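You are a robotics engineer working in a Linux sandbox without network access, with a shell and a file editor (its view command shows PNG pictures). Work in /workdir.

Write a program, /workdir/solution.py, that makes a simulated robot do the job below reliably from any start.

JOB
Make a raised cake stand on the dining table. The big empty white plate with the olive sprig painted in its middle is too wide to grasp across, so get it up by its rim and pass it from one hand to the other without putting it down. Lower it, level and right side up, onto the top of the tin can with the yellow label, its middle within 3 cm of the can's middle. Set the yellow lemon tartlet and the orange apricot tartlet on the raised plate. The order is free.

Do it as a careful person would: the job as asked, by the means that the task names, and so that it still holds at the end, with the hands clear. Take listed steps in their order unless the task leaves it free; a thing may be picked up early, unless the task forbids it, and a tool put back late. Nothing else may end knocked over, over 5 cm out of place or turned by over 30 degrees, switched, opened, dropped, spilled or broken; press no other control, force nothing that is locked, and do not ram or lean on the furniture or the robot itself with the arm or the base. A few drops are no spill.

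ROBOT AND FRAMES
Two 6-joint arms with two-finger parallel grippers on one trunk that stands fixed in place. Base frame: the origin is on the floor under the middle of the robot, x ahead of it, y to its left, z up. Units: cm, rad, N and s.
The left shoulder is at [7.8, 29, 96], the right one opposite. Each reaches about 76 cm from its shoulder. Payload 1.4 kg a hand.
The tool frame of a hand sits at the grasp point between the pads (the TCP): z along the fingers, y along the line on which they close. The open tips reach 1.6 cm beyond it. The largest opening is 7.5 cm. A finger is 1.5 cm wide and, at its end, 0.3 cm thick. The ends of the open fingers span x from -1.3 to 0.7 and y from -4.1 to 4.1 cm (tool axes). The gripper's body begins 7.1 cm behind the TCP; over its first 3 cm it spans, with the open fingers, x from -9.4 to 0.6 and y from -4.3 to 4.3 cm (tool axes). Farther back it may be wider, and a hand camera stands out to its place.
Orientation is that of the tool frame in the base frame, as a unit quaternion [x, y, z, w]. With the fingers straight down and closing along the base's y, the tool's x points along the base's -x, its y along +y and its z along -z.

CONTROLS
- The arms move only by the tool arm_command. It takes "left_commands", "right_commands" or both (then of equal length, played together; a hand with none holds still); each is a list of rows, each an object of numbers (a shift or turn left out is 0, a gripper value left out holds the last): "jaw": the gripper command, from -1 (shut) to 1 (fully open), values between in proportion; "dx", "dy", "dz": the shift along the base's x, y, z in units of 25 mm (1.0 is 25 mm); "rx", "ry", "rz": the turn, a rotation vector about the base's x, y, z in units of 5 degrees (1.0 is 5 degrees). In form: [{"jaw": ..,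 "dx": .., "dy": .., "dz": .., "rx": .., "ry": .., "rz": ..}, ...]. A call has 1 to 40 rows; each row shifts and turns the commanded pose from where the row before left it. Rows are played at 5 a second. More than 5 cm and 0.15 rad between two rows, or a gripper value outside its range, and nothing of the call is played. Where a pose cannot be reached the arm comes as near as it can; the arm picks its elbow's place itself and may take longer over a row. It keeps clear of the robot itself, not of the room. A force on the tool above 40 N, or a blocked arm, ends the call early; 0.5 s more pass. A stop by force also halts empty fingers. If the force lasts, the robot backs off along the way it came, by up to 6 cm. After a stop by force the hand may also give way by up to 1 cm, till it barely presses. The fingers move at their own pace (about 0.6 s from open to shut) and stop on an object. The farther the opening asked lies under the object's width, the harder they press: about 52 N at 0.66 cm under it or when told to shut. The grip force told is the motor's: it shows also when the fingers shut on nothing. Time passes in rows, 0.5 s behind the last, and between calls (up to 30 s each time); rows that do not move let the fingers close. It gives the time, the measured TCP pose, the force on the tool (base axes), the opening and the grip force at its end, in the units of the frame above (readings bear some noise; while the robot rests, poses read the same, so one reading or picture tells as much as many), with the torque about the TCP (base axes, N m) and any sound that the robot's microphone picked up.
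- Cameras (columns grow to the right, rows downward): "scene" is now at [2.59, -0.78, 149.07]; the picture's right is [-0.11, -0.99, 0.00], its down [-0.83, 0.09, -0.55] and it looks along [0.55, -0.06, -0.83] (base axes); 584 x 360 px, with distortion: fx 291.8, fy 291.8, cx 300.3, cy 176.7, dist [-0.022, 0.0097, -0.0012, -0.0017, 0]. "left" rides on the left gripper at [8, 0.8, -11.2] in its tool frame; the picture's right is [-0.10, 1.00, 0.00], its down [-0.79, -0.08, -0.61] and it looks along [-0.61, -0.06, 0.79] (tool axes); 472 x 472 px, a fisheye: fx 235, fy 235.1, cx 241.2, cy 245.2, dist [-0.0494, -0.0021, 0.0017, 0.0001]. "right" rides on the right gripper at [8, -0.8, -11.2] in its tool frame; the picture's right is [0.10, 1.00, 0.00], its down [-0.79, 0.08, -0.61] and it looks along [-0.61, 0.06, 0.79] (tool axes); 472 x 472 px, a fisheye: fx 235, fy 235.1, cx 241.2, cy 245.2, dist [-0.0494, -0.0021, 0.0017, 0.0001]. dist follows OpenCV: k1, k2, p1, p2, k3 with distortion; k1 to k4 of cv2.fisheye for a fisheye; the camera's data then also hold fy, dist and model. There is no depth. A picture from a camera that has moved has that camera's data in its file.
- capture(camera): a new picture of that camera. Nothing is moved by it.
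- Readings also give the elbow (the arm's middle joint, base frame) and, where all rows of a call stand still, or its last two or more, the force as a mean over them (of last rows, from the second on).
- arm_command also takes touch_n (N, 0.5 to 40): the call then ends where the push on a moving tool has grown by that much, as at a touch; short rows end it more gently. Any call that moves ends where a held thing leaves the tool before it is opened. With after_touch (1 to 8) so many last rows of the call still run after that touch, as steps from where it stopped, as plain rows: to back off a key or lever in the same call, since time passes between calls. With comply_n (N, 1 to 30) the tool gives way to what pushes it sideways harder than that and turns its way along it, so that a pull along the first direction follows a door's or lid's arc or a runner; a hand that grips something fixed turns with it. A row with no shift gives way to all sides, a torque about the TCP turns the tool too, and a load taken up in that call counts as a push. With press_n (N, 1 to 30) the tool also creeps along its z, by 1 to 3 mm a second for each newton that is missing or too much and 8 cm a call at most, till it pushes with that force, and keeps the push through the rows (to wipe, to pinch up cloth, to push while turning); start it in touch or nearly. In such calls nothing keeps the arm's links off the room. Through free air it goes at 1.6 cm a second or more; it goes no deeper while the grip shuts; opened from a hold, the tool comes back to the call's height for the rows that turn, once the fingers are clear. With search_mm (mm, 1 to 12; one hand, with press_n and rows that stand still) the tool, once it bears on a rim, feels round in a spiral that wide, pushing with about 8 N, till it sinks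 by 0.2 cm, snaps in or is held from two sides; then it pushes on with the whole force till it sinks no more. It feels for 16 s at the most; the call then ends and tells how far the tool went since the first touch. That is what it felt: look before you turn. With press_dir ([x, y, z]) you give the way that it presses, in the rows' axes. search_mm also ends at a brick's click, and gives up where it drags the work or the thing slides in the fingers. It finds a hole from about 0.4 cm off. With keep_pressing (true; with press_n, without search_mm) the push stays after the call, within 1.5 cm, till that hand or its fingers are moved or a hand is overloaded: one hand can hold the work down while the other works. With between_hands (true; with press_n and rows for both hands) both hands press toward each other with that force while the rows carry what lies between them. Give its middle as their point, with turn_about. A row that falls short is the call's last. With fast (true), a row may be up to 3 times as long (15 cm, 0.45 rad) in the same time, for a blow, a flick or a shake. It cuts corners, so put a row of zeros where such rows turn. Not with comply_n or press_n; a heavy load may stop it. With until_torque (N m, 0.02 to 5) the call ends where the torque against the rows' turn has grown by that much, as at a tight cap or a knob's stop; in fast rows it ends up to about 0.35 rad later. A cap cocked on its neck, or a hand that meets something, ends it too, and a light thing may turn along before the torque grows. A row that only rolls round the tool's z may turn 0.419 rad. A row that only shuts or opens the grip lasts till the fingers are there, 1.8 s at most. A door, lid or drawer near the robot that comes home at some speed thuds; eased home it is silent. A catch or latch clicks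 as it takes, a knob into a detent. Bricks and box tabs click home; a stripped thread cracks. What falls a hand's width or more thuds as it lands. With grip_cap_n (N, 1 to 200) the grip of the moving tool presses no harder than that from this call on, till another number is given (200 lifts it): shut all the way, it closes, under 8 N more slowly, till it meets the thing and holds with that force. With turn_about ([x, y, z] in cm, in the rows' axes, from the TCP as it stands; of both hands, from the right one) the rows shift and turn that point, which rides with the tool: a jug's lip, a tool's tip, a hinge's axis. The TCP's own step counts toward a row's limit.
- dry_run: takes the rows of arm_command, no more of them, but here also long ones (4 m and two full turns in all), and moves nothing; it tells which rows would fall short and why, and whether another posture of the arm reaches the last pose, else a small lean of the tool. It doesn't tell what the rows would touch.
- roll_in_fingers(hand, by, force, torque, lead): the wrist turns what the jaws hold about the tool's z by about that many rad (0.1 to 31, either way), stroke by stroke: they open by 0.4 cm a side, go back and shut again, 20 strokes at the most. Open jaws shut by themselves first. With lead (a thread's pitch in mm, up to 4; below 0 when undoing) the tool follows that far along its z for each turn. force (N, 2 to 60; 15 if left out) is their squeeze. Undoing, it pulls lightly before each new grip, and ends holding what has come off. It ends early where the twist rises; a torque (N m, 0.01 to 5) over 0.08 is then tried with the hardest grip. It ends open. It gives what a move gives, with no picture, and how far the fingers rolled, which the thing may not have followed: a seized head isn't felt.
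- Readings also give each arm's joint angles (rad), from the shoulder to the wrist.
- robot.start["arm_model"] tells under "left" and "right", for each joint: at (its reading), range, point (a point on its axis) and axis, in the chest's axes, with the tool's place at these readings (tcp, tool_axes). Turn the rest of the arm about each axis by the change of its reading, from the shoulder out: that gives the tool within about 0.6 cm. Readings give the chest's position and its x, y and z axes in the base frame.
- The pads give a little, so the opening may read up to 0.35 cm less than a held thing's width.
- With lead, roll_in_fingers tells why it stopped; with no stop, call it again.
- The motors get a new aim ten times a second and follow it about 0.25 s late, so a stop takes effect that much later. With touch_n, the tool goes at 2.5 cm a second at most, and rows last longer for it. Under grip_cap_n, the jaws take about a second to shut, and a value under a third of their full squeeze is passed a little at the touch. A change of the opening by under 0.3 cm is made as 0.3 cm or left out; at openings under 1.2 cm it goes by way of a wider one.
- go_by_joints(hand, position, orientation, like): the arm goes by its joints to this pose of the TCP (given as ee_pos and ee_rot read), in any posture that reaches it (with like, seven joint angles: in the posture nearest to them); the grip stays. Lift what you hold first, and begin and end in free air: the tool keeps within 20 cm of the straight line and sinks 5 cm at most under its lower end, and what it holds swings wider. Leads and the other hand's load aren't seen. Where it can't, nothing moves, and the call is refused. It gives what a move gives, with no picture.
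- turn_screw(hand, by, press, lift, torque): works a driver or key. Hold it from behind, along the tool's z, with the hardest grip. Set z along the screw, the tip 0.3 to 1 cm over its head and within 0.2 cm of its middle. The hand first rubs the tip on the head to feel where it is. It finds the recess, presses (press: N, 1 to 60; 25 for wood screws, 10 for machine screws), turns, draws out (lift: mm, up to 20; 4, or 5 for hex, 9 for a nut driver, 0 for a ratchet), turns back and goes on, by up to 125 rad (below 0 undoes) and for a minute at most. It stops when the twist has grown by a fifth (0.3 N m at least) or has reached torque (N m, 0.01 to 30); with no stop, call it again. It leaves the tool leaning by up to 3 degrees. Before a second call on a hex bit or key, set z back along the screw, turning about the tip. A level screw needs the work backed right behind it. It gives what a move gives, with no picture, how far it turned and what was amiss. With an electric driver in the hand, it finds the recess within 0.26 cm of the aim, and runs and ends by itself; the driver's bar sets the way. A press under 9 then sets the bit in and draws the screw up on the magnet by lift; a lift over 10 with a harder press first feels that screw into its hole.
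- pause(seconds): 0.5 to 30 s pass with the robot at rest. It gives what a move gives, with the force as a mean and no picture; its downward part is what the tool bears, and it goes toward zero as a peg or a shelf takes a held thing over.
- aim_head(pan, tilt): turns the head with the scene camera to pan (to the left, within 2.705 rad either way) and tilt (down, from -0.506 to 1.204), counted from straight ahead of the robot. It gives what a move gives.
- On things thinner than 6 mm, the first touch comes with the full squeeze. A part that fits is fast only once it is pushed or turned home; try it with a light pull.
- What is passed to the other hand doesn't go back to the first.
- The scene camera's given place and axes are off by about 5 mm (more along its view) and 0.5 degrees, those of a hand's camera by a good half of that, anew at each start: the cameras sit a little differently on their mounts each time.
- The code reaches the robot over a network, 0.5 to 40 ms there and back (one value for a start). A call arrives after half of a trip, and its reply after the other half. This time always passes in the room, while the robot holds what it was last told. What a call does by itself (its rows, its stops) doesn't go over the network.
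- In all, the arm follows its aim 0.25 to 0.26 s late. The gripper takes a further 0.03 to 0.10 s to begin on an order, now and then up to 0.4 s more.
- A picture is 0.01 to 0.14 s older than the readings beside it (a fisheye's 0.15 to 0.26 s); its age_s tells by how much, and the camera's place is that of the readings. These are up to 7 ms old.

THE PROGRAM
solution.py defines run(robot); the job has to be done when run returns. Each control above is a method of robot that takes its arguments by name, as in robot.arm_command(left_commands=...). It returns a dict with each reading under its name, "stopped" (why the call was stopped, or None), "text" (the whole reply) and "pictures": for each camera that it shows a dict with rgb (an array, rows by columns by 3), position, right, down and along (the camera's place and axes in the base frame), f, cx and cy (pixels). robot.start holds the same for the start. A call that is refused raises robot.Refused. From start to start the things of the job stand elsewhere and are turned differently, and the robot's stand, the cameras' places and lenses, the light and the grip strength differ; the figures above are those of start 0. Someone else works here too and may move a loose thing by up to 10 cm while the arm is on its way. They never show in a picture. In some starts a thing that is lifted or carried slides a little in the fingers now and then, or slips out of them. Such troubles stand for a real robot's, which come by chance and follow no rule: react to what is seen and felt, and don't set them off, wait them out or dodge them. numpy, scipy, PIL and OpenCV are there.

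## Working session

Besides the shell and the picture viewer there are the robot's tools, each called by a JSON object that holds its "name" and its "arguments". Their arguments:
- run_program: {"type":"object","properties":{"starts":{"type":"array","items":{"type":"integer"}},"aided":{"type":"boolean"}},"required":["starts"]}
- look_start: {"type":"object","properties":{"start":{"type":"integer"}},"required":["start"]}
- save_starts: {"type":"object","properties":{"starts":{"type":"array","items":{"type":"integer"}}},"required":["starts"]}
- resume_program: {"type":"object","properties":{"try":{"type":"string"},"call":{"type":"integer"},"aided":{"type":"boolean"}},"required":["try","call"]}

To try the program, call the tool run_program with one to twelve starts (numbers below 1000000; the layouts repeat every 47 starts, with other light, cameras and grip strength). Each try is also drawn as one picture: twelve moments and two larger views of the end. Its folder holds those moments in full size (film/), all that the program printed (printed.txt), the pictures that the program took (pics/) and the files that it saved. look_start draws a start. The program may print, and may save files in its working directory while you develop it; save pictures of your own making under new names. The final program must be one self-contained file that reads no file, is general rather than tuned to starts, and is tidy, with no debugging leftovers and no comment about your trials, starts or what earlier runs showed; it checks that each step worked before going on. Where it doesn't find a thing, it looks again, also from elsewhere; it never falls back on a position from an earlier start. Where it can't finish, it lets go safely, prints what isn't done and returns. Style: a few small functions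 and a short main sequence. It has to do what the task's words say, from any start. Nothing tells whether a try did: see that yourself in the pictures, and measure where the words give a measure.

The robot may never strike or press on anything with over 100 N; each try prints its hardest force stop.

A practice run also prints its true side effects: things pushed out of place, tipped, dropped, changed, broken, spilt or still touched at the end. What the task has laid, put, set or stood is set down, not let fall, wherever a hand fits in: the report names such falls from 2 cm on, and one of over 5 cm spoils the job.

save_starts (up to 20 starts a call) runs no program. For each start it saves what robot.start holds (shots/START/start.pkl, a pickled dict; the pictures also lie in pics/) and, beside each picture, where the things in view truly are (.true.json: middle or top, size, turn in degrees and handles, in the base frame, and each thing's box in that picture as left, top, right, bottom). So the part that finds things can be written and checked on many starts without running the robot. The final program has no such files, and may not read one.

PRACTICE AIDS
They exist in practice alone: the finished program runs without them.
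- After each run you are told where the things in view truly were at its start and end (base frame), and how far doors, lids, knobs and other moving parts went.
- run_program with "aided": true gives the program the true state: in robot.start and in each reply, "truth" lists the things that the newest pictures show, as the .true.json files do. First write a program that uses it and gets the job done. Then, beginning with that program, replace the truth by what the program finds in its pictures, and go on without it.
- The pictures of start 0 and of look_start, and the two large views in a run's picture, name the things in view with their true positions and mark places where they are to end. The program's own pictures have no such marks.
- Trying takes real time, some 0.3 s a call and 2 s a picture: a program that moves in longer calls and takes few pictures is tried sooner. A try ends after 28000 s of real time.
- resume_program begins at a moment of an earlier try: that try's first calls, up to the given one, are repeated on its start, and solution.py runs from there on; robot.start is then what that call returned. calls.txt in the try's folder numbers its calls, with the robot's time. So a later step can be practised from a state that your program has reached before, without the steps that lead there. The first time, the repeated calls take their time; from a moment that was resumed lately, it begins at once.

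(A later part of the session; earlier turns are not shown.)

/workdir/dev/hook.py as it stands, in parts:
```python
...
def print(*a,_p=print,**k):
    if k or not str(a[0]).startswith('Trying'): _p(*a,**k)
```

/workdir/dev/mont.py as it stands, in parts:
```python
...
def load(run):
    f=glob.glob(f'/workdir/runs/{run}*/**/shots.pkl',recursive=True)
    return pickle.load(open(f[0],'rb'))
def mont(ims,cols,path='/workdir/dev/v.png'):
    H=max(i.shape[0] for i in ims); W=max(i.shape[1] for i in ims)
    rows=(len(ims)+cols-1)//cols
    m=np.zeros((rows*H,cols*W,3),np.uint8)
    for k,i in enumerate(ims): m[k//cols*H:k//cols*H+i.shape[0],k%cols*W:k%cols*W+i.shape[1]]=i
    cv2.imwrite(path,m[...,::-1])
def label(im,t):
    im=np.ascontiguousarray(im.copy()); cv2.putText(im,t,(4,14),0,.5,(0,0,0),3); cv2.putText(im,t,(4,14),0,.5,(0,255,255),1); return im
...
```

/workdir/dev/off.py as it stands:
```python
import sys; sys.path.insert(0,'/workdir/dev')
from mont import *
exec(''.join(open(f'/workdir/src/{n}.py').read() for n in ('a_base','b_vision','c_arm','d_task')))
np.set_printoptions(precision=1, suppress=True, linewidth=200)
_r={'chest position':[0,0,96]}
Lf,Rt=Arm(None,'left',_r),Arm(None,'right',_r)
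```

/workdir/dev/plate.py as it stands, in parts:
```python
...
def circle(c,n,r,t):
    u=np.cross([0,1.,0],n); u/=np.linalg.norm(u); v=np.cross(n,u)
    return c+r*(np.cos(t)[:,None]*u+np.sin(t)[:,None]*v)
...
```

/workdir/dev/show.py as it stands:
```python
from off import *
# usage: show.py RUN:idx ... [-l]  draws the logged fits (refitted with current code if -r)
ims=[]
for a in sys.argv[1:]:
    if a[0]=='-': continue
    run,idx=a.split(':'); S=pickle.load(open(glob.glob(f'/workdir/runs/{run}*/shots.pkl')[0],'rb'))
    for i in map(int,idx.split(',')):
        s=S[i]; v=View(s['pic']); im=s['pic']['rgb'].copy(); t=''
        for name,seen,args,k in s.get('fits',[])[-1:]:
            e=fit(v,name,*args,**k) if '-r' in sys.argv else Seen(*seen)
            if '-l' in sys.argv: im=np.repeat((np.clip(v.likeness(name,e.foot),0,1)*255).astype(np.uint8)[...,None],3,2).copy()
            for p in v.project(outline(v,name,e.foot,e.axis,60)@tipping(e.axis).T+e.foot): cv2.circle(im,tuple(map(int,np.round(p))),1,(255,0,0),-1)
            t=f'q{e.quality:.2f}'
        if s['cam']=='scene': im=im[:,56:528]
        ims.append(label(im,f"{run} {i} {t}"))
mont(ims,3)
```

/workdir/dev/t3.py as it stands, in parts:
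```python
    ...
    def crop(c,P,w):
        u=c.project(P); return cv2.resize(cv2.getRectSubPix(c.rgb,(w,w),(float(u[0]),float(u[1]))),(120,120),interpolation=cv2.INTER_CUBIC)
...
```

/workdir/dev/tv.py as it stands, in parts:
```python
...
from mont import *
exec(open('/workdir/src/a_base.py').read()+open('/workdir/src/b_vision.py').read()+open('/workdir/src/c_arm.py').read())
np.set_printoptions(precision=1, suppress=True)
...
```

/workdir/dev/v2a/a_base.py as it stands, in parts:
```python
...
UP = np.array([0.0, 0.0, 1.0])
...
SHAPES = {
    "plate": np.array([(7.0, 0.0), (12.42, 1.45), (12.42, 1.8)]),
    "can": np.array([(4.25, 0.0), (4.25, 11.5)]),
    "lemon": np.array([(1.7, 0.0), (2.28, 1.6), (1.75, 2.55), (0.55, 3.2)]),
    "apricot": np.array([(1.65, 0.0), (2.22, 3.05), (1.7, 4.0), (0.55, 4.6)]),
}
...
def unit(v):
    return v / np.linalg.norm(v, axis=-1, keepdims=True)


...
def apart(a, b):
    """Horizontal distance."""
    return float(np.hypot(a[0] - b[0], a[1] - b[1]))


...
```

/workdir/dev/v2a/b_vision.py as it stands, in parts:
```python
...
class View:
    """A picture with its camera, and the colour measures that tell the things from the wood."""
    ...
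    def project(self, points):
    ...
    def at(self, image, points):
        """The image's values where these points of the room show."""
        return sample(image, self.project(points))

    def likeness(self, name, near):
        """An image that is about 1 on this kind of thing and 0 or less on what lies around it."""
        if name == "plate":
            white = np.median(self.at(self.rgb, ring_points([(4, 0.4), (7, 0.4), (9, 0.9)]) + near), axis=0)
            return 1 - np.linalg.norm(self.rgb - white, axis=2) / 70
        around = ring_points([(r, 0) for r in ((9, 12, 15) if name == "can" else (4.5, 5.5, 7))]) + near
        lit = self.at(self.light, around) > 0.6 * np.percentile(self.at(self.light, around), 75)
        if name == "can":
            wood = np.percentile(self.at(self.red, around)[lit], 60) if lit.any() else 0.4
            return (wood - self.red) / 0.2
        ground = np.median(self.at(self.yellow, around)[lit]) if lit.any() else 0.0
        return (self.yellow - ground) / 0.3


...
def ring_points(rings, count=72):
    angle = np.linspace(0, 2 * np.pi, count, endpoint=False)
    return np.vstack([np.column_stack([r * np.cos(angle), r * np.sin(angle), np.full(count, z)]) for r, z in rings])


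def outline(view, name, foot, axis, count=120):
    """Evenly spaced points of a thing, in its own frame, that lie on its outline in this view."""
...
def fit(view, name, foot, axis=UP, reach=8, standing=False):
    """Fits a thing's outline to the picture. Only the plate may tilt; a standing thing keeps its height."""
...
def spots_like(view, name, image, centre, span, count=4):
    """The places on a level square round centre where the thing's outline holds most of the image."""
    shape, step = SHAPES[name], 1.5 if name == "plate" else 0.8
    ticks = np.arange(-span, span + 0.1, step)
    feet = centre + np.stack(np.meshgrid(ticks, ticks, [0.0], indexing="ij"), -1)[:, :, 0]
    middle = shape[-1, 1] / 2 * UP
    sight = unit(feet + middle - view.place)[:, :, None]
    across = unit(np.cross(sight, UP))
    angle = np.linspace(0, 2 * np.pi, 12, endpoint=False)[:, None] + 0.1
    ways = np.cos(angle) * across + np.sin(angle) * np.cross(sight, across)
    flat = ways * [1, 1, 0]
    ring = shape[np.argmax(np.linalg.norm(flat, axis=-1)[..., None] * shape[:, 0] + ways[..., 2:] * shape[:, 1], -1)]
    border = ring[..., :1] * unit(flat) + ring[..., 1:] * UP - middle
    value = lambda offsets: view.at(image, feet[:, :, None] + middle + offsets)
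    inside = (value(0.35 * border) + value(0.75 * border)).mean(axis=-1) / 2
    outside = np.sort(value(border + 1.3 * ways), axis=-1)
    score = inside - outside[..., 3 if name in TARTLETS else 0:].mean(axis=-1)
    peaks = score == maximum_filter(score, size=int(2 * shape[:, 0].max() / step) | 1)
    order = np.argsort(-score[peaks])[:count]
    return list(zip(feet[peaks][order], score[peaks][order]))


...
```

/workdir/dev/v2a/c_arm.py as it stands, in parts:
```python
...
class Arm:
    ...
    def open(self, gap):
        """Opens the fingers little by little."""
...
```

```bash
cd /workdir && python3 dev/show.py 024_start31:12,13,25 024_start27:12,23,24
```

```text
(no output)
```

View /workdir/dev/v.png

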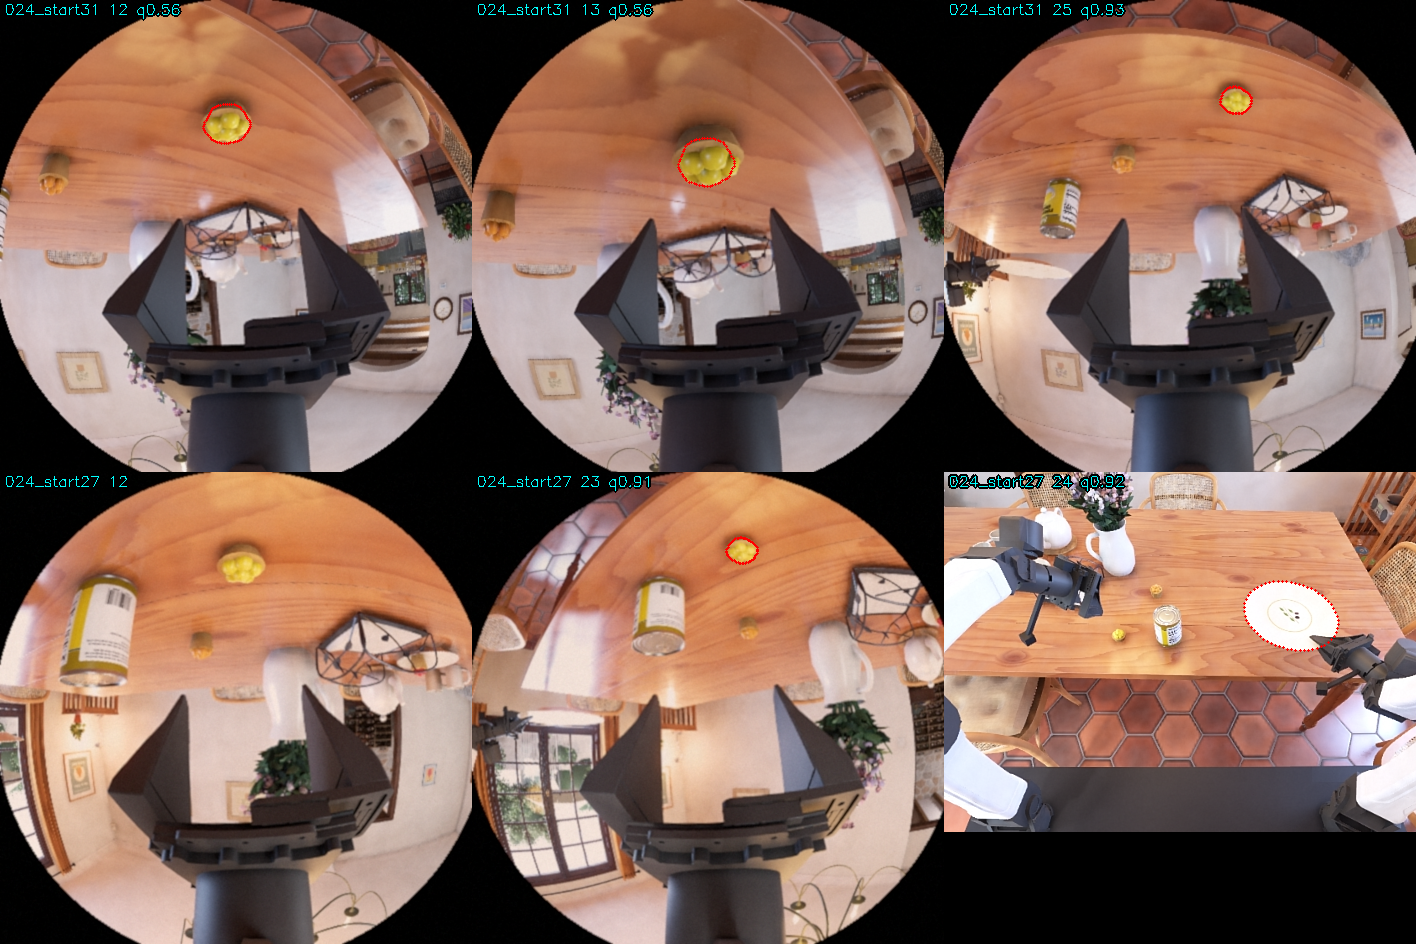

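```bash
cd /workdir && cat dev/mont.py; cat dev/t11.py; cat > dev/tset.py <<'E'
from off import *
import re
# collect hand-cam tartlet close-ups with truth
out=[]
for d in sorted(glob.glob('/workdir/runs/0*')):
    run=int(d.split('/')[-1][:3])
    if run<15 or run==19: continue
    try: S=pickle.load(open(d+'/shots.pkl','rb'))
    except Exception: continue
    T={}
    for i,s in enumerate(S):
        for t in s.get('truth') or []:
            if 'centre' in t: T[t['name'][:3]]=np.array(t['centre'])
        if s['cam']=='left' and ('pick_tartlet' in s['tag'].split('<')[0] or 'spot_tartlet' in s['tag'].split('<')[0]) and T:
            pos=np.array(s['state']['left_ee_pos'])
            k=min(('lem','apr'),key=lambda k:np.linalg.norm(T.get(k,1e3)-pos))
            name=dict(lem='lemon',apr='apricot')[k]
            foot=T[k]-[0,0,dict(lem=1.6,apr=2.3)[k]]
            if foot[2]>77.2 or apart(foot,pos)>20: continue
            out.append(dict(id=f"{d.split('/')[-1]}:{i}",name=name,foot=foot,pic=s['pic'],pos=pos,rot=s['state']['left_ee_rot'],T=dict(T)))
pickle.dump(out,open('/workdir/dev/tset.pkl','wb')); print(len(out),sum(o['name']=='lemon' for o in out))
E
python3 dev/tset.py
```

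```text
import sys,pickle,cv2,numpy as np,glob
def load(run):
    f=glob.glob(f'/workdir/runs/{run}*/**/shots.pkl',recursive=True)
    return pickle.load(open(f[0],'rb'))
def mont(ims,cols,path='/workdir/dev/v.png'):
    H=max(i.shape[0] for i in ims); W=max(i.shape[1] for i in ims)
    rows=(len(ims)+cols-1)//cols
    m=np.zeros((rows*H,cols*W,3),np.uint8)
    for k,i in enumerate(ims): m[k//cols*H:k//cols*H+i.shape[0],k%cols*W:k%cols*W+i.shape[1]]=i
    cv2.imwrite(path,m[...,::-1])
def label(im,t):
    im=np.ascontiguousarray(im.copy()); cv2.putText(im,t,(4,14),0,.5,(0,0,0),3); cv2.putText(im,t,(4,14),0,.5,(0,255,255),1); return im
if __name__=='__main__':
    S=load(sys.argv[1]); idx=[int(a) for a in sys.argv[2:]] or range(len(S))
    ims=[]
    for i in idx:
        s=S[i]; im=s['pic']['rgb']
        if s['cam']=='scene': im=im[:,56:528]
        ims.append(label(im,f"{i} {s['cam']} {s['tag']}"))
    mont(ims,3)
from off import *
KEY={'lemon':'lem','apricot':'apr','can':'can','plate':'din'}
def feet(truth): return {t['name'][:3]:np.array(t['centre'])-[0,0,t['size'][2]/2] for t in truth or [] if 'size' in t}
for f in sorted(sum((glob.glob(f'/workdir/runs/{r}*/shots.pkl') for r in sys.argv[1:]),[])):
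    S=pickle.load(open(f,'rb')); out={'lemon':[],'apricot':[]}
    for i,s in enumerate(S):
        if s['cam']!='left' or 'pick' not in s['tag']: continue
        T=feet(s['truth']); v=View(s['pic'])
        for name,seen,a,k in s.get('fits',[])[-1:]:
            if name in out and KEY[name] in T:
                e=fit(v,name,*a,**k)
                r0=np.linalg.norm(T[KEY[name]]+2*UP-v.place); r1=np.linalg.norm(e.foot+2*UP-v.place)
                out[name].append(f'{i}:{r0:.0f}{r1-r0:+.1f}')
    print(f.split('/')[-2][4:],*[f"{k[0]} "+' '.join(v) for k,v in out.items()],sep=' | ')
124 69
```

```bash
cd /workdir && cat > dev/t16.py <<'E'
from off import *
D=pickle.load(open('/workdir/dev/tset.pkl','rb'))
name=sys.argv[1]
D=[o for o in D if o['name']==name and np.linalg.norm(o['foot']-o['pic']['position'])<19]
seen=set(); ims=[]
for o in D:
    st=o['id'].split('_')[1].split(':')[0]
    if st in seen: continue
    seen.add(st)
    v=View(o['pic']); f=spots_like(v,name,v.yellow,o['foot']+[.6,-.3,.7],4)[0][0]
    c=v.project(f+2*UP).astype(int); x0,y0=max(c[0]-60,0),max(c[1]-60,0)
    cr=lambda a:a[y0:y0+120,x0:x0+120]
    around=ring_points([(r,0) for r in (4.5,5.5,7)])+f
    Y=(v.yellow-np.median(v.at(v.yellow,around)))/.6; R=(np.median(v.at(v.red,around))-v.red)/.3
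    g=lambda a:np.repeat((np.clip(cr(a)*.75+.25,0,1)*255).astype(np.uint8)[...,None],3,2)
    ims.append(label(np.hstack([cr(o['pic']['rgb']),g(Y),g(R)]),o['id']))
mont(ims,4)
E
python3 dev/t16.py lemon
```

```text
(no output)
```

View /workdir/dev/v.png

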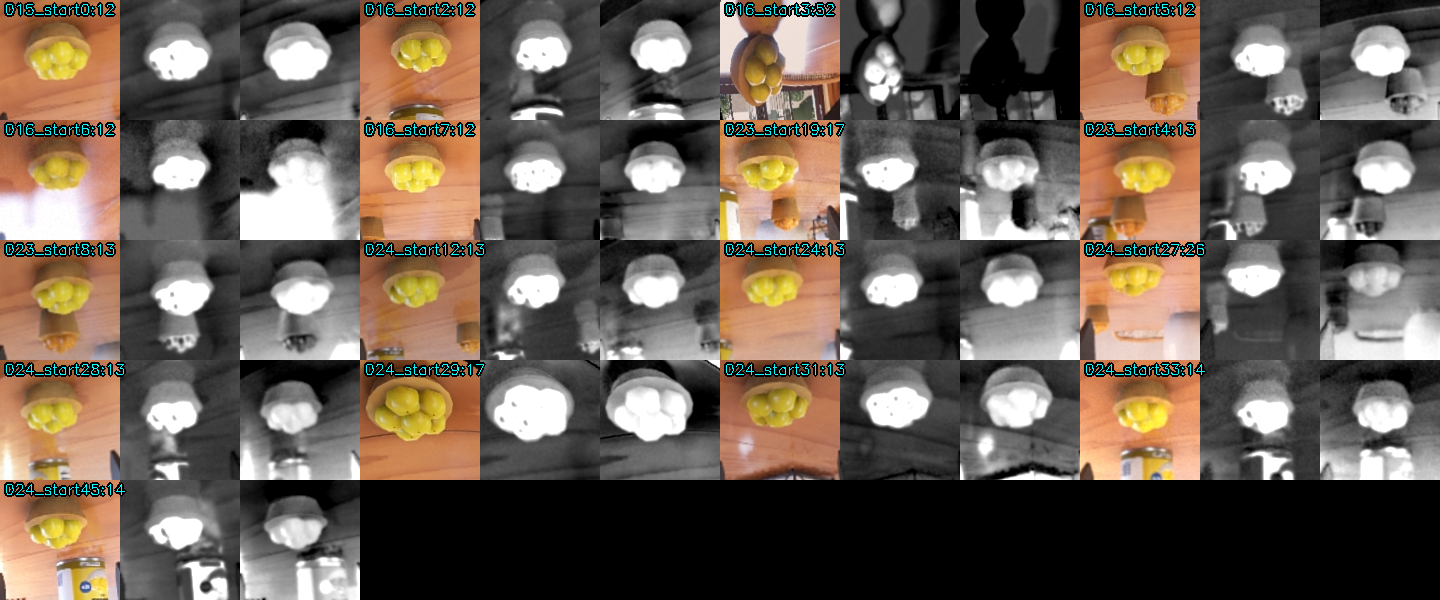

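```bash
cd /workdir && python3 dev/t16.py apricot
```

```text
(no output)
```

View /workdir/dev/v.png

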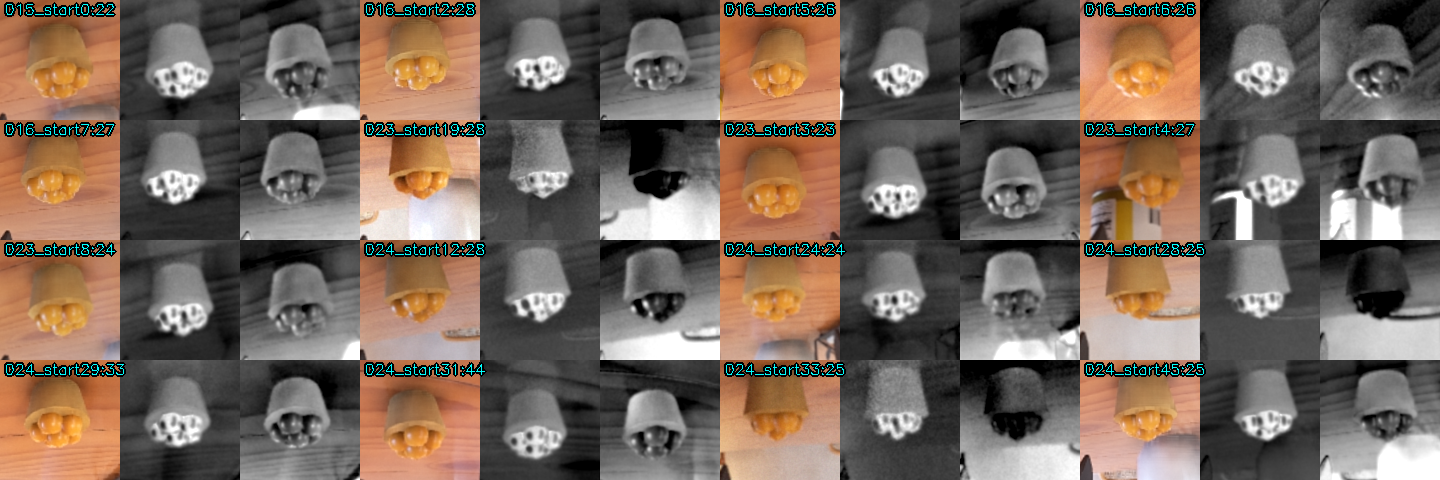

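```bash
cd /workdir && cat > dev/t17.py <<'E'
from off import *
# hue / score of tartlets in scene and hand pictures
res={}
def hue(v,foot,name):
    z=2.4 if name=='lemon' else 3.4
    pts=ring_points([(r,zz) for r in (.3,.8,1.2) for zz in (z,)],12)+foot
    l=np.log(v.at(v.rgb,pts)+12)
    return np.median((l[:,1]-l[:,2])/(l[:,0]-l[:,2])), np.median(l[:,0]-l[:,1])
for d in sorted(glob.glob('/workdir/runs/0*')):
    run=int(d.split('/')[-1][:3])
    if run not in (9,16,23,24): continue
    S=pickle.load(open(d+'/shots.pkl','rb')); last=None
    for i,s in enumerate(S):
        if s['cam']!='scene': continue
        if run!=9 and not any(k in s['tag'].split('<')[0] for k in ('search','serve','shortcom','survey')): continue
        v=View(s['pic'])
        for t in s.get('truth') or []:
            if t['name'][:3] in('lem','apr') and 'size' in t:
                name=t['name'].split()[0]; foot=np.array(t['centre'])-[0,0,t['size'][2]/2]
                sp=spots_like(v,'apricot',v.yellow,foot+[0,0,.5],2.4)
                f,sc=sp[0]
                h=hue(v,f,'lemon')
                res.setdefault((name,'table' if foot[2]<78 else 'plate'),[]).append((sc,*h,d.split('/')[-1]+f':{i}'))
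D=pickle.load(open('/workdir/dev/tset.pkl','rb'))
for o in D:
    v=View(o['pic']); f,sc=spots_like(v,o['name'],v.yellow,o['foot']+[.6,-.3,.7],3.2)[0]
    res.setdefault((o['name'],'hand'),[]).append((sc,*hue(v,f,'lemon'),o['id']))
np.set_printoptions(precision=2)
for k,v in sorted(res.items()):
    a=np.array([x[:3] for x in v]); print(k,len(v))
    for j,n in enumerate(('score','hue','red')): print('   ',n,np.percentile(a[:,j],[0,3,10,50,90,97,100]),v[a[:,j].argmin()][3],v[a[:,j].argmax()][3])
E
python3 dev/t17.py
```

```text
('apricot', 'hand') 55
    score [0.18 0.19 0.21 0.31 0.37 0.39 0.4 ] 024_start45:25 023_start3:23
    hue [0.59 0.61 0.64 0.66 0.69 0.7  0.7 ] 024_start31:44 016_start2:27
    red [0.28 0.29 0.33 0.37 0.43 0.45 0.47] 016_start8:66 023_start3:23
('apricot', 'plate') 50
    score [0.02 0.15 0.17 0.19 0.23 0.28 0.32] 016_start3:31 023_start19:46
    hue [0.56 0.62 0.63 0.68 0.72 0.76 0.83] 016_start3:31 023_start19:46
    red [0.15 0.18 0.25 0.32 0.39 0.43 0.44] 023_start19:46 024_start29:37
('apricot', 'table') 135
    score [0.01 0.08 0.17 0.22 0.27 0.28 0.29] 024_start27:86 009_start19:0
    hue [nan nan nan nan nan nan nan] 024_start27:86 024_start27:86
    red [0.   0.15 0.17 0.28 0.38 0.42 0.43] 024_start27:86 024_start29:29
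('lemon', 'hand') 69
    score [0.17 0.21 0.49 0.69 0.9  0.95 0.97] 016_start3:67 016_start2:12
    hue [nan nan nan nan nan nan nan] 016_start3:62 016_start3:62
    red [0.07 0.08 0.08 0.13 0.26 0.3  0.34] 016_start7:11 024_start12:13
('lemon', 'plate') 99
    score [0.29 0.36 0.38 0.42 0.48 0.55 0.59] 024_start28:54 023_start19:32
    hue [0.84 0.86 0.86 0.92 0.97 1.03 1.09] 024_start29:58 024_start28:54
    red [-0.04 -0.02  0.03  0.08  0.14  0.16  0.22] 024_start28:54 024_start29:58
('lemon', 'table') 86
    score [0.03 0.16 0.25 0.47 0.59 0.68 0.7 ] 016_start3:46 016_start6:8
    hue [0.66 0.73 0.79 0.9  0.93 1.   1.02] 016_start3:46 024_start28:0
    red [-0.02 -0.    0.06  0.09  0.16  0.22  0.23] 024_start28:0 024_start29:0/workdir/dev/t17.py:8: RuntimeWarning: divide by zero encountered in divide
  return np.median((l[:,1]-l[:,2])/(l[:,0]-l[:,2])), np.median(l[:,0]-l[:,1])
/workdir/dev/t17.py:8: RuntimeWarning: invalid value encountered in divide
  return np.median((l[:,1]-l[:,2])/(l[:,0]-l[:,2])), np.median(l[:,0]-l[:,1])
```

```bash
cd /workdir && python3 - <<'E'
s=open('dev/t17.py').read()
s=s.replace(s[s.index("    z=2.4 if"):s.index("for d in sorted")],"""    pts=ring_points([(r,zz) for r in (.4,1.2) for zz in (1.5,2.5,3.5)],12)+foot
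    Y,R=v.at(v.yellow,pts),v.at(v.red,pts); k=Y>=np.percentile(Y,70)
    return float(np.mean(Y[k])), float(np.mean(R[k])/np.mean(Y[k]+2*R[k]))
""")
s=s.replace("    a=np.array([x[:3]","    v=[x for x in v if x[0]>.13 and '016_start3' not in x[3]]; a=np.array([x[:3]").replace("'hue','red'","'yel','hue'")
open('dev/t17.py','w').write(s)
E
python3 dev/t17.py
```

```text
('apricot', 'hand') 53
    score [0.18 0.19 0.21 0.31 0.36 0.37 0.4 ] 024_start45:25 023_start3:23
    yel [0.33 0.34 0.37 0.48 0.52 0.54 0.55] 024_start27:60 024_start29:14
    hue [0.29 0.29 0.3  0.32 0.34 0.36 0.37] 016_start8:66 024_start27:66
('apricot', 'plate') 42
    score [0.14 0.15 0.17 0.19 0.23 0.3  0.32] 024_start31:50 023_start19:46
    yel [0.27 0.29 0.31 0.38 0.43 0.56 0.61] 024_start31:64 023_start19:46
    hue [0.16 0.21 0.27 0.32 0.35 0.36 0.37] 023_start19:46 024_start31:64
('apricot', 'table') 125
    score [0.15 0.17 0.18 0.22 0.27 0.28 0.29] 016_start5:28 009_start19:0
    yel [0.23 0.27 0.29 0.35 0.44 0.57 0.63] 024_start45:10 016_start8:37
    hue [0.15 0.19 0.24 0.3  0.35 0.37 0.38] 016_start8:47 024_start45:10
('lemon', 'hand') 63
    score [0.37 0.46 0.52 0.69 0.89 0.95 0.97] 024_start27:26 016_start2:12
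    yel [0.33 0.8  0.86 1.01 1.11 1.15 1.22] 024_start27:26 024_start29:17
    hue [0.06 0.07 0.07 0.09 0.14 0.14 0.29] 024_start12:13 024_start27:26
('lemon', 'plate') 97
    score [0.29 0.36 0.38 0.42 0.48 0.55 0.59] 024_start28:54 023_start19:32
    yel [0.57 0.65 0.71 0.79 0.95 0.97 0.98] 024_start28:54 023_start19:24
    hue [-0.05 -0.02  0.04  0.1   0.13  0.15  0.16] 024_start28:54 024_start33:44
('lemon', 'table') 76
    score [0.16 0.22 0.42 0.47 0.59 0.69 0.7 ] 024_start29:9 016_start6:8
    yel [0.45 0.53 0.73 0.86 0.93 0.98 1.02] 024_start29:9 023_start6:8
    hue [-0.02  0.    0.06  0.1   0.12  0.22  0.25] 024_start28:0 024_start29:0
```

```bash
cd /workdir && cat >> dev/t17.py <<'E'
for k,v in sorted(res.items()):
    v=[x for x in v if x[0]>.13 and '016_start3' not in x[3]]
    print(k,[(x[3],round(float(x[2]),2)) for x in v if (x[2]>.15 if k[0]=='lemon' else x[2]<.25)])
E
python3 dev/t17.py | tail -6; cat > dev/crop.py <<'E'
from off import *
# crop.py name RUN:idx ... : enlarged crop round the true place of a thing
ims=[]
for a in sys.argv[2:]:
    run,i=a.split(':'); s=pickle.load(open(glob.glob(f'/workdir/runs/{run}*/shots.pkl')[0],'rb'))[int(i)]
    v=View(s['pic']); t=[t for t in s['truth'] if t['name'].startswith(sys.argv[1])][0]
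    c=v.project(np.array(t['centre'])).astype(int); w=60 if v.fisheye else 30
    im=cv2.getRectSubPix(s['pic']['rgb'],(2*w,2*w),tuple(map(float,c)))
    ims.append(label(cv2.resize(im,(240,240),interpolation=cv2.INTER_CUBIC),a))
mont(ims,6)
E
```

```text
('apricot', 'hand') []
('apricot', 'plate') [('016_start7:50', 0.24), ('023_start19:32', 0.2), ('023_start19:46', 0.16), ('024_start28:54', 0.24)]
('apricot', 'table') [('009_start19:0', 0.19), ('009_start28:0', 0.24), ('016_start8:26', 0.19), ('016_start8:37', 0.16), ('016_start8:40', 0.15), ('016_start8:47', 0.15), ('023_start19:0', 0.18), ('023_start19:10', 0.19), ('023_start19:23', 0.19), ('023_start19:24', 0.19), ('024_start28:0', 0.23), ('024_start28:9', 0.24), ('024_start28:20', 0.23), ('024_start28:21', 0.24)]
('lemon', 'hand') [('024_start27:26', 0.29)]
('lemon', 'plate') [('024_start29:58', 0.16), ('024_start33:44', 0.16)]
('lemon', 'table') [('009_start29:0', 0.24), ('024_start29:0', 0.25), ('024_start29:9', 0.25)]
```

```bash
cd /workdir && python3 dev/crop.py apr 023_start19:46 023_start19:32 023_start19:0 016_start8:47 024_start28:0 024_start28:54 && cp dev/v.png dev/v1.png && python3 dev/crop.py lem 024_start27:26 024_start29:0 024_start29:58 024_start33:44 023_start19:0 024_start28:0 && python3 -c "
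import cv2,numpy as np
cv2.imwrite('/workdir/dev/v.png',np.vstack([cv2.imread('/workdir/dev/v1.png'),cv2.imread('/workdir/dev/v.png')]))"
```

```text
(no output)
```

View /workdir/dev/v.png

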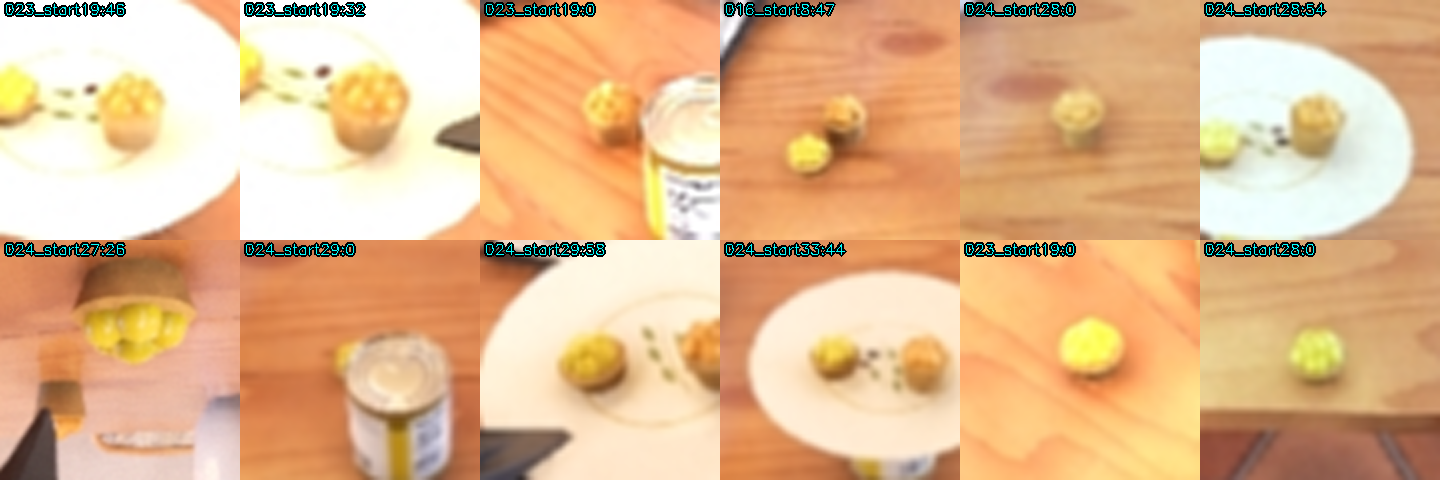

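```bash
cd /workdir && cat >> dev/t17.py <<'E'
pickle.dump(res,open('/workdir/dev/hue.pkl','wb'))
E
python3 dev/t17.py >/dev/null; cat > dev/t18.py <<'E'
import pickle,numpy as np
res=pickle.load(open('/workdir/dev/hue.pkl','rb'))
bad=('016_start3','016_start8:26','016_start8:37','016_start8:40','016_start8:47','start29:0','start29:9','024_start27:26')
A={}
for k,v in res.items():
    v=[x for x in v if x[0]>.13 and not any(x[3].endswith(b) or (b=='016_start3' and b in x[3]) for b in bad)]
    a=np.array([x[:3] for x in v]); Y=a[:,1]; h=a[:,2]; R=h*Y/(1-2*h)
    A[k]=np.column_stack([a[:,0],Y,R])
for w in ([1,0,0],[0,1,0],[0,1,-1],[0,1,-2],[0,1,-.5],[1,1,-1],[1,0,-1],[1,0,-.5]):
    print(w,*[f"{k[0][0]}-{k[1]} {(A[k]@w).min() if k[0]=='lemon' else (A[k]@w).max():.2f}" for k in sorted(A)],sep=' | ')
E
python3 dev/t18.py
```

```text
[1, 0, 0] | a-hand 0.40 | a-plate 0.32 | a-table 0.29 | l-hand 0.45 | l-plate 0.29 | l-table 0.36
[0, 1, 0] | a-hand 0.55 | a-plate 0.61 | a-table 0.58 | l-hand 0.75 | l-plate 0.57 | l-table 0.70
[0, 1, -1] | a-hand 0.16 | a-plate 0.47 | a-table 0.41 | l-hand 0.60 | l-plate 0.50 | l-table 0.59
[0, 1, -2] | a-hand -0.18 | a-plate 0.33 | a-table 0.24 | l-hand 0.44 | l-plate 0.37 | l-table 0.47
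[0, 1, -0.5] | a-hand 0.35 | a-plate 0.54 | a-table 0.49 | l-hand 0.67 | l-plate 0.56 | l-table 0.65
[1, 1, -1] | a-hand 0.50 | a-plate 0.79 | a-table 0.70 | l-hand 1.10 | l-plate 0.85 | l-table 0.95
[1, 0, -1] | a-hand 0.02 | a-plate 0.17 | a-table 0.12 | l-hand 0.32 | l-plate 0.21 | l-table 0.25
[1, 0, -0.5] | a-hand 0.19 | a-plate 0.25 | a-table 0.20 | l-hand 0.39 | l-plate 0.28 | l-table 0.30
```

```bash
cd /workdir && python3 - <<'E'
p='src/b_vision.py'; s=open(p).read()
s=s.replace("""        return (self.yellow - ground) / 0.3
""","""        if name == "lemon":
            return 2.5 * (self.yellow - ground) / max(self.fruit_colour(near)[0] - ground, 0.3) - 0.8
        return (self.yellow - ground) / 0.3

    def fruit_colour(self, foot):
        \"\"\"How yellow and how red a tartlet that stands there is, where it is yellowest.\"\"\"
        points = ring_points(product((0.4, 1.2), (1.5, 2.5, 3.5)), 12) + foot
        yellow, red = self.at(self.yellow, points), self.at(self.red, points)
        fruit = yellow >= np.percentile(yellow, 70)
        return yellow[fruit].mean(), red[fruit].mean()
""")
s=s.replace("middle = shape[-1, 1] / 2 * UP","middle = (shape[0, 1] + shape[-1, 1]) / 2 * UP")
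open(p,'w').write(s)
E
cat > dev/t19.py <<'E'
from off import *
D=[o for o in pickle.load(open('/workdir/dev/tset.pkl','rb')) if '016_start3' not in o['id'] and '018' not in o['id']]
for o in D: o['v']=View(o['pic'])
def ev(name,show=False):
    out=[]; ims=[]
    for o in D:
        if o['name']!=name: continue
        v=o['v']; f,sc=spots_like(v,name,v.yellow,o['foot']+[.6,-.3,.7],4.8)[0]
        e=fit(v,name,f,reach=12)
        ray=unit(o['foot']+2*UP-v.place); r0=np.linalg.norm(o['foot']+2*UP-v.place); d=e.foot-o['foot']
        out.append((r0,d@ray,d[2]-(d@ray)*ray[2],e.quality,sc))
        if show:
            im=o['pic']['rgb'].copy()
            for p in v.project(outline(v,name,e.foot,e.axis,30)+e.foot): cv2.circle(im,tuple(map(int,np.round(p))),0,(0,0,255),-1)
            ims.append(label(cv2.resize(cv2.getRectSubPix(im,(100,100),tuple(map(float,v.project(e.foot+2*UP)))),(140,140)),f"{o['id'][9:]} {d@ray:.1f}"))
    if show: mont(ims,10)
    a=np.array(out); 
    for lo,hi in ((0,18),(18,24),(24,40)):
        b=a[(a[:,0]>lo)&(a[:,0]<=hi)]
        if len(b): print(f'  {name} range {lo}-{hi} n{len(b)} err {b[:,1].mean():.2f} sd {b[:,1].std():.2f} [{b[:,1].min():.1f} {b[:,1].max():.1f}] up {b[:,2].mean():.2f} q {b[:,3].min():.2f} {np.median(b[:,3]):.2f} score {b[:,4].min():.2f}')
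if __name__=='__main__':
    ev('apricot')
    for sh in ([(1.75,1.6),(2.05,2.1),(1.7,2.7),(.55,3.2)],[(1.7,1.6),(1.95,2.1),(1.6,2.7),(.55,3.2)],[(1.85,1.6),(2.0,2.1),(1.6,2.65),(.5,3.1)]):
        SHAPES['lemon']=np.array(sh); print(sh); ev('lemon',True)
E
python3 dev/t19.py
```

```text
  apricot range 0-18 n20 err 0.43 sd 1.22 [-1.6 4.5] up 0.30 q 0.30 0.71 score 0.18
  apricot range 18-24 n27 err 1.60 sd 8.12 [-0.9 42.9] up 0.24 q 0.53 0.70 score 0.22
  apricot range 24-40 n6 err -0.17 sd 0.98 [-1.2 1.5] up -1.31 q 0.68 0.78 score 0.25
[(1.75, 1.6), (2.05, 2.1), (1.7, 2.7), (0.55, 3.2)]
  lemon range 0-18 n22 err 2.65 sd 2.87 [-0.1 15.3] up 0.13 q 0.43 0.70 score 0.26
  lemon range 18-24 n38 err 2.69 sd 0.96 [0.7 5.1] up -0.06 q 0.56 0.71 score 0.56
  lemon range 24-40 n3 err 2.62 sd 1.03 [1.3 3.8] up -0.48 q 0.88 0.97 score 0.61
[(1.7, 1.6), (1.95, 2.1), (1.6, 2.7), (0.55, 3.2)]
  lemon range 0-18 n22 err 1.41 sd 0.80 [-0.5 3.4] up 0.15 q 0.57 0.72 score 0.28
  lemon range 18-24 n38 err 1.74 sd 0.87 [-0.0 3.9] up -0.05 q 0.57 0.71 score 0.58
  lemon range 24-40 n3 err 1.09 sd 0.99 [-0.2 2.2] up -0.45 q 0.88 0.96 score 0.64
[(1.85, 1.6), (2.0, 2.1), (1.6, 2.65), (0.5, 3.1)]
  lemon range 0-18 n22 err 1.73 sd 0.82 [-0.2 3.6] up 0.22 q 0.58 0.73 score 0.27
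  lemon range 18-24 n38 err 2.40 sd 0.93 [0.6 4.8] up 0.01 q 0.58 0.70 score 0.58
  lemon range 24-40 n3 err 2.13 sd 1.21 [0.6 3.5] up -0.41 q 0.82 0.94 score 0.62
```

View /workdir/dev/v.png

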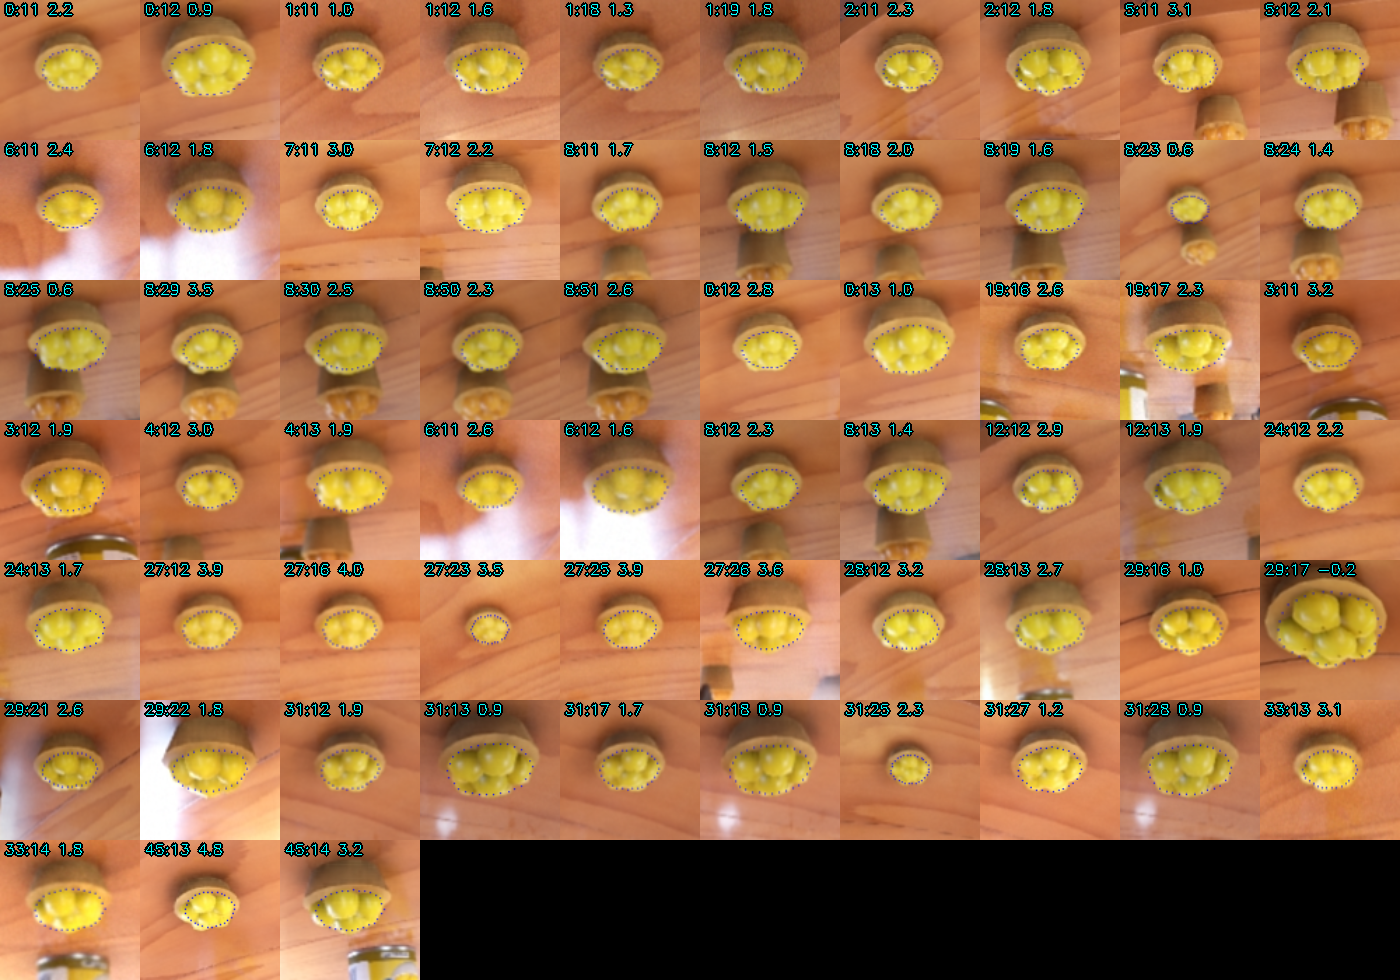

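```bash
cd /workdir && python3 - <<'E'
import sys; sys.path.insert(0,'dev')
from t19 import *
for sh in ([(1.6,1.6),(1.8,2.1),(1.5,2.7),(.5,3.15)],[(1.55,1.65),(1.85,2.1),(1.45,2.7),(.5,3.15)]):
    SHAPES['lemon']=np.array(sh); print(sh); ev('lemon')
ev('apricot',True)
E
```

```text
[(1.6, 1.6), (1.8, 2.1), (1.5, 2.7), (0.5, 3.15)]
  lemon range 0-18 n22 err 0.63 sd 0.77 [-1.2 2.7] up 0.14 q 0.57 0.70 score 0.30
  lemon range 18-24 n38 err 0.61 sd 0.78 [-0.5 2.7] up -0.05 q 0.49 0.69 score 0.61
  lemon range 24-40 n3 err -1.01 sd 0.88 [-2.2 -0.1] up -0.42 q 0.90 0.94 score 0.67
[(1.55, 1.65), (1.85, 2.1), (1.45, 2.7), (0.5, 3.15)]
  lemon range 0-18 n22 err 0.13 sd 0.71 [-1.5 2.0] up 0.11 q 0.57 0.73 score 0.30
  lemon range 18-24 n38 err 0.11 sd 0.78 [-1.3 2.2] up -0.06 q 0.62 0.72 score 0.62
  lemon range 24-40 n3 err -1.31 sd 1.04 [-2.7 -0.2] up -0.43 q 0.85 0.97 score 0.66
  apricot range 0-18 n20 err 0.43 sd 1.22 [-1.6 4.5] up 0.30 q 0.30 0.71 score 0.18
  apricot range 18-24 n27 err 1.60 sd 8.12 [-0.9 42.9] up 0.24 q 0.53 0.70 score 0.22
  apricot range 24-40 n6 err -0.17 sd 0.98 [-1.2 1.5] up -1.31 q 0.68 0.78 score 0.25
```

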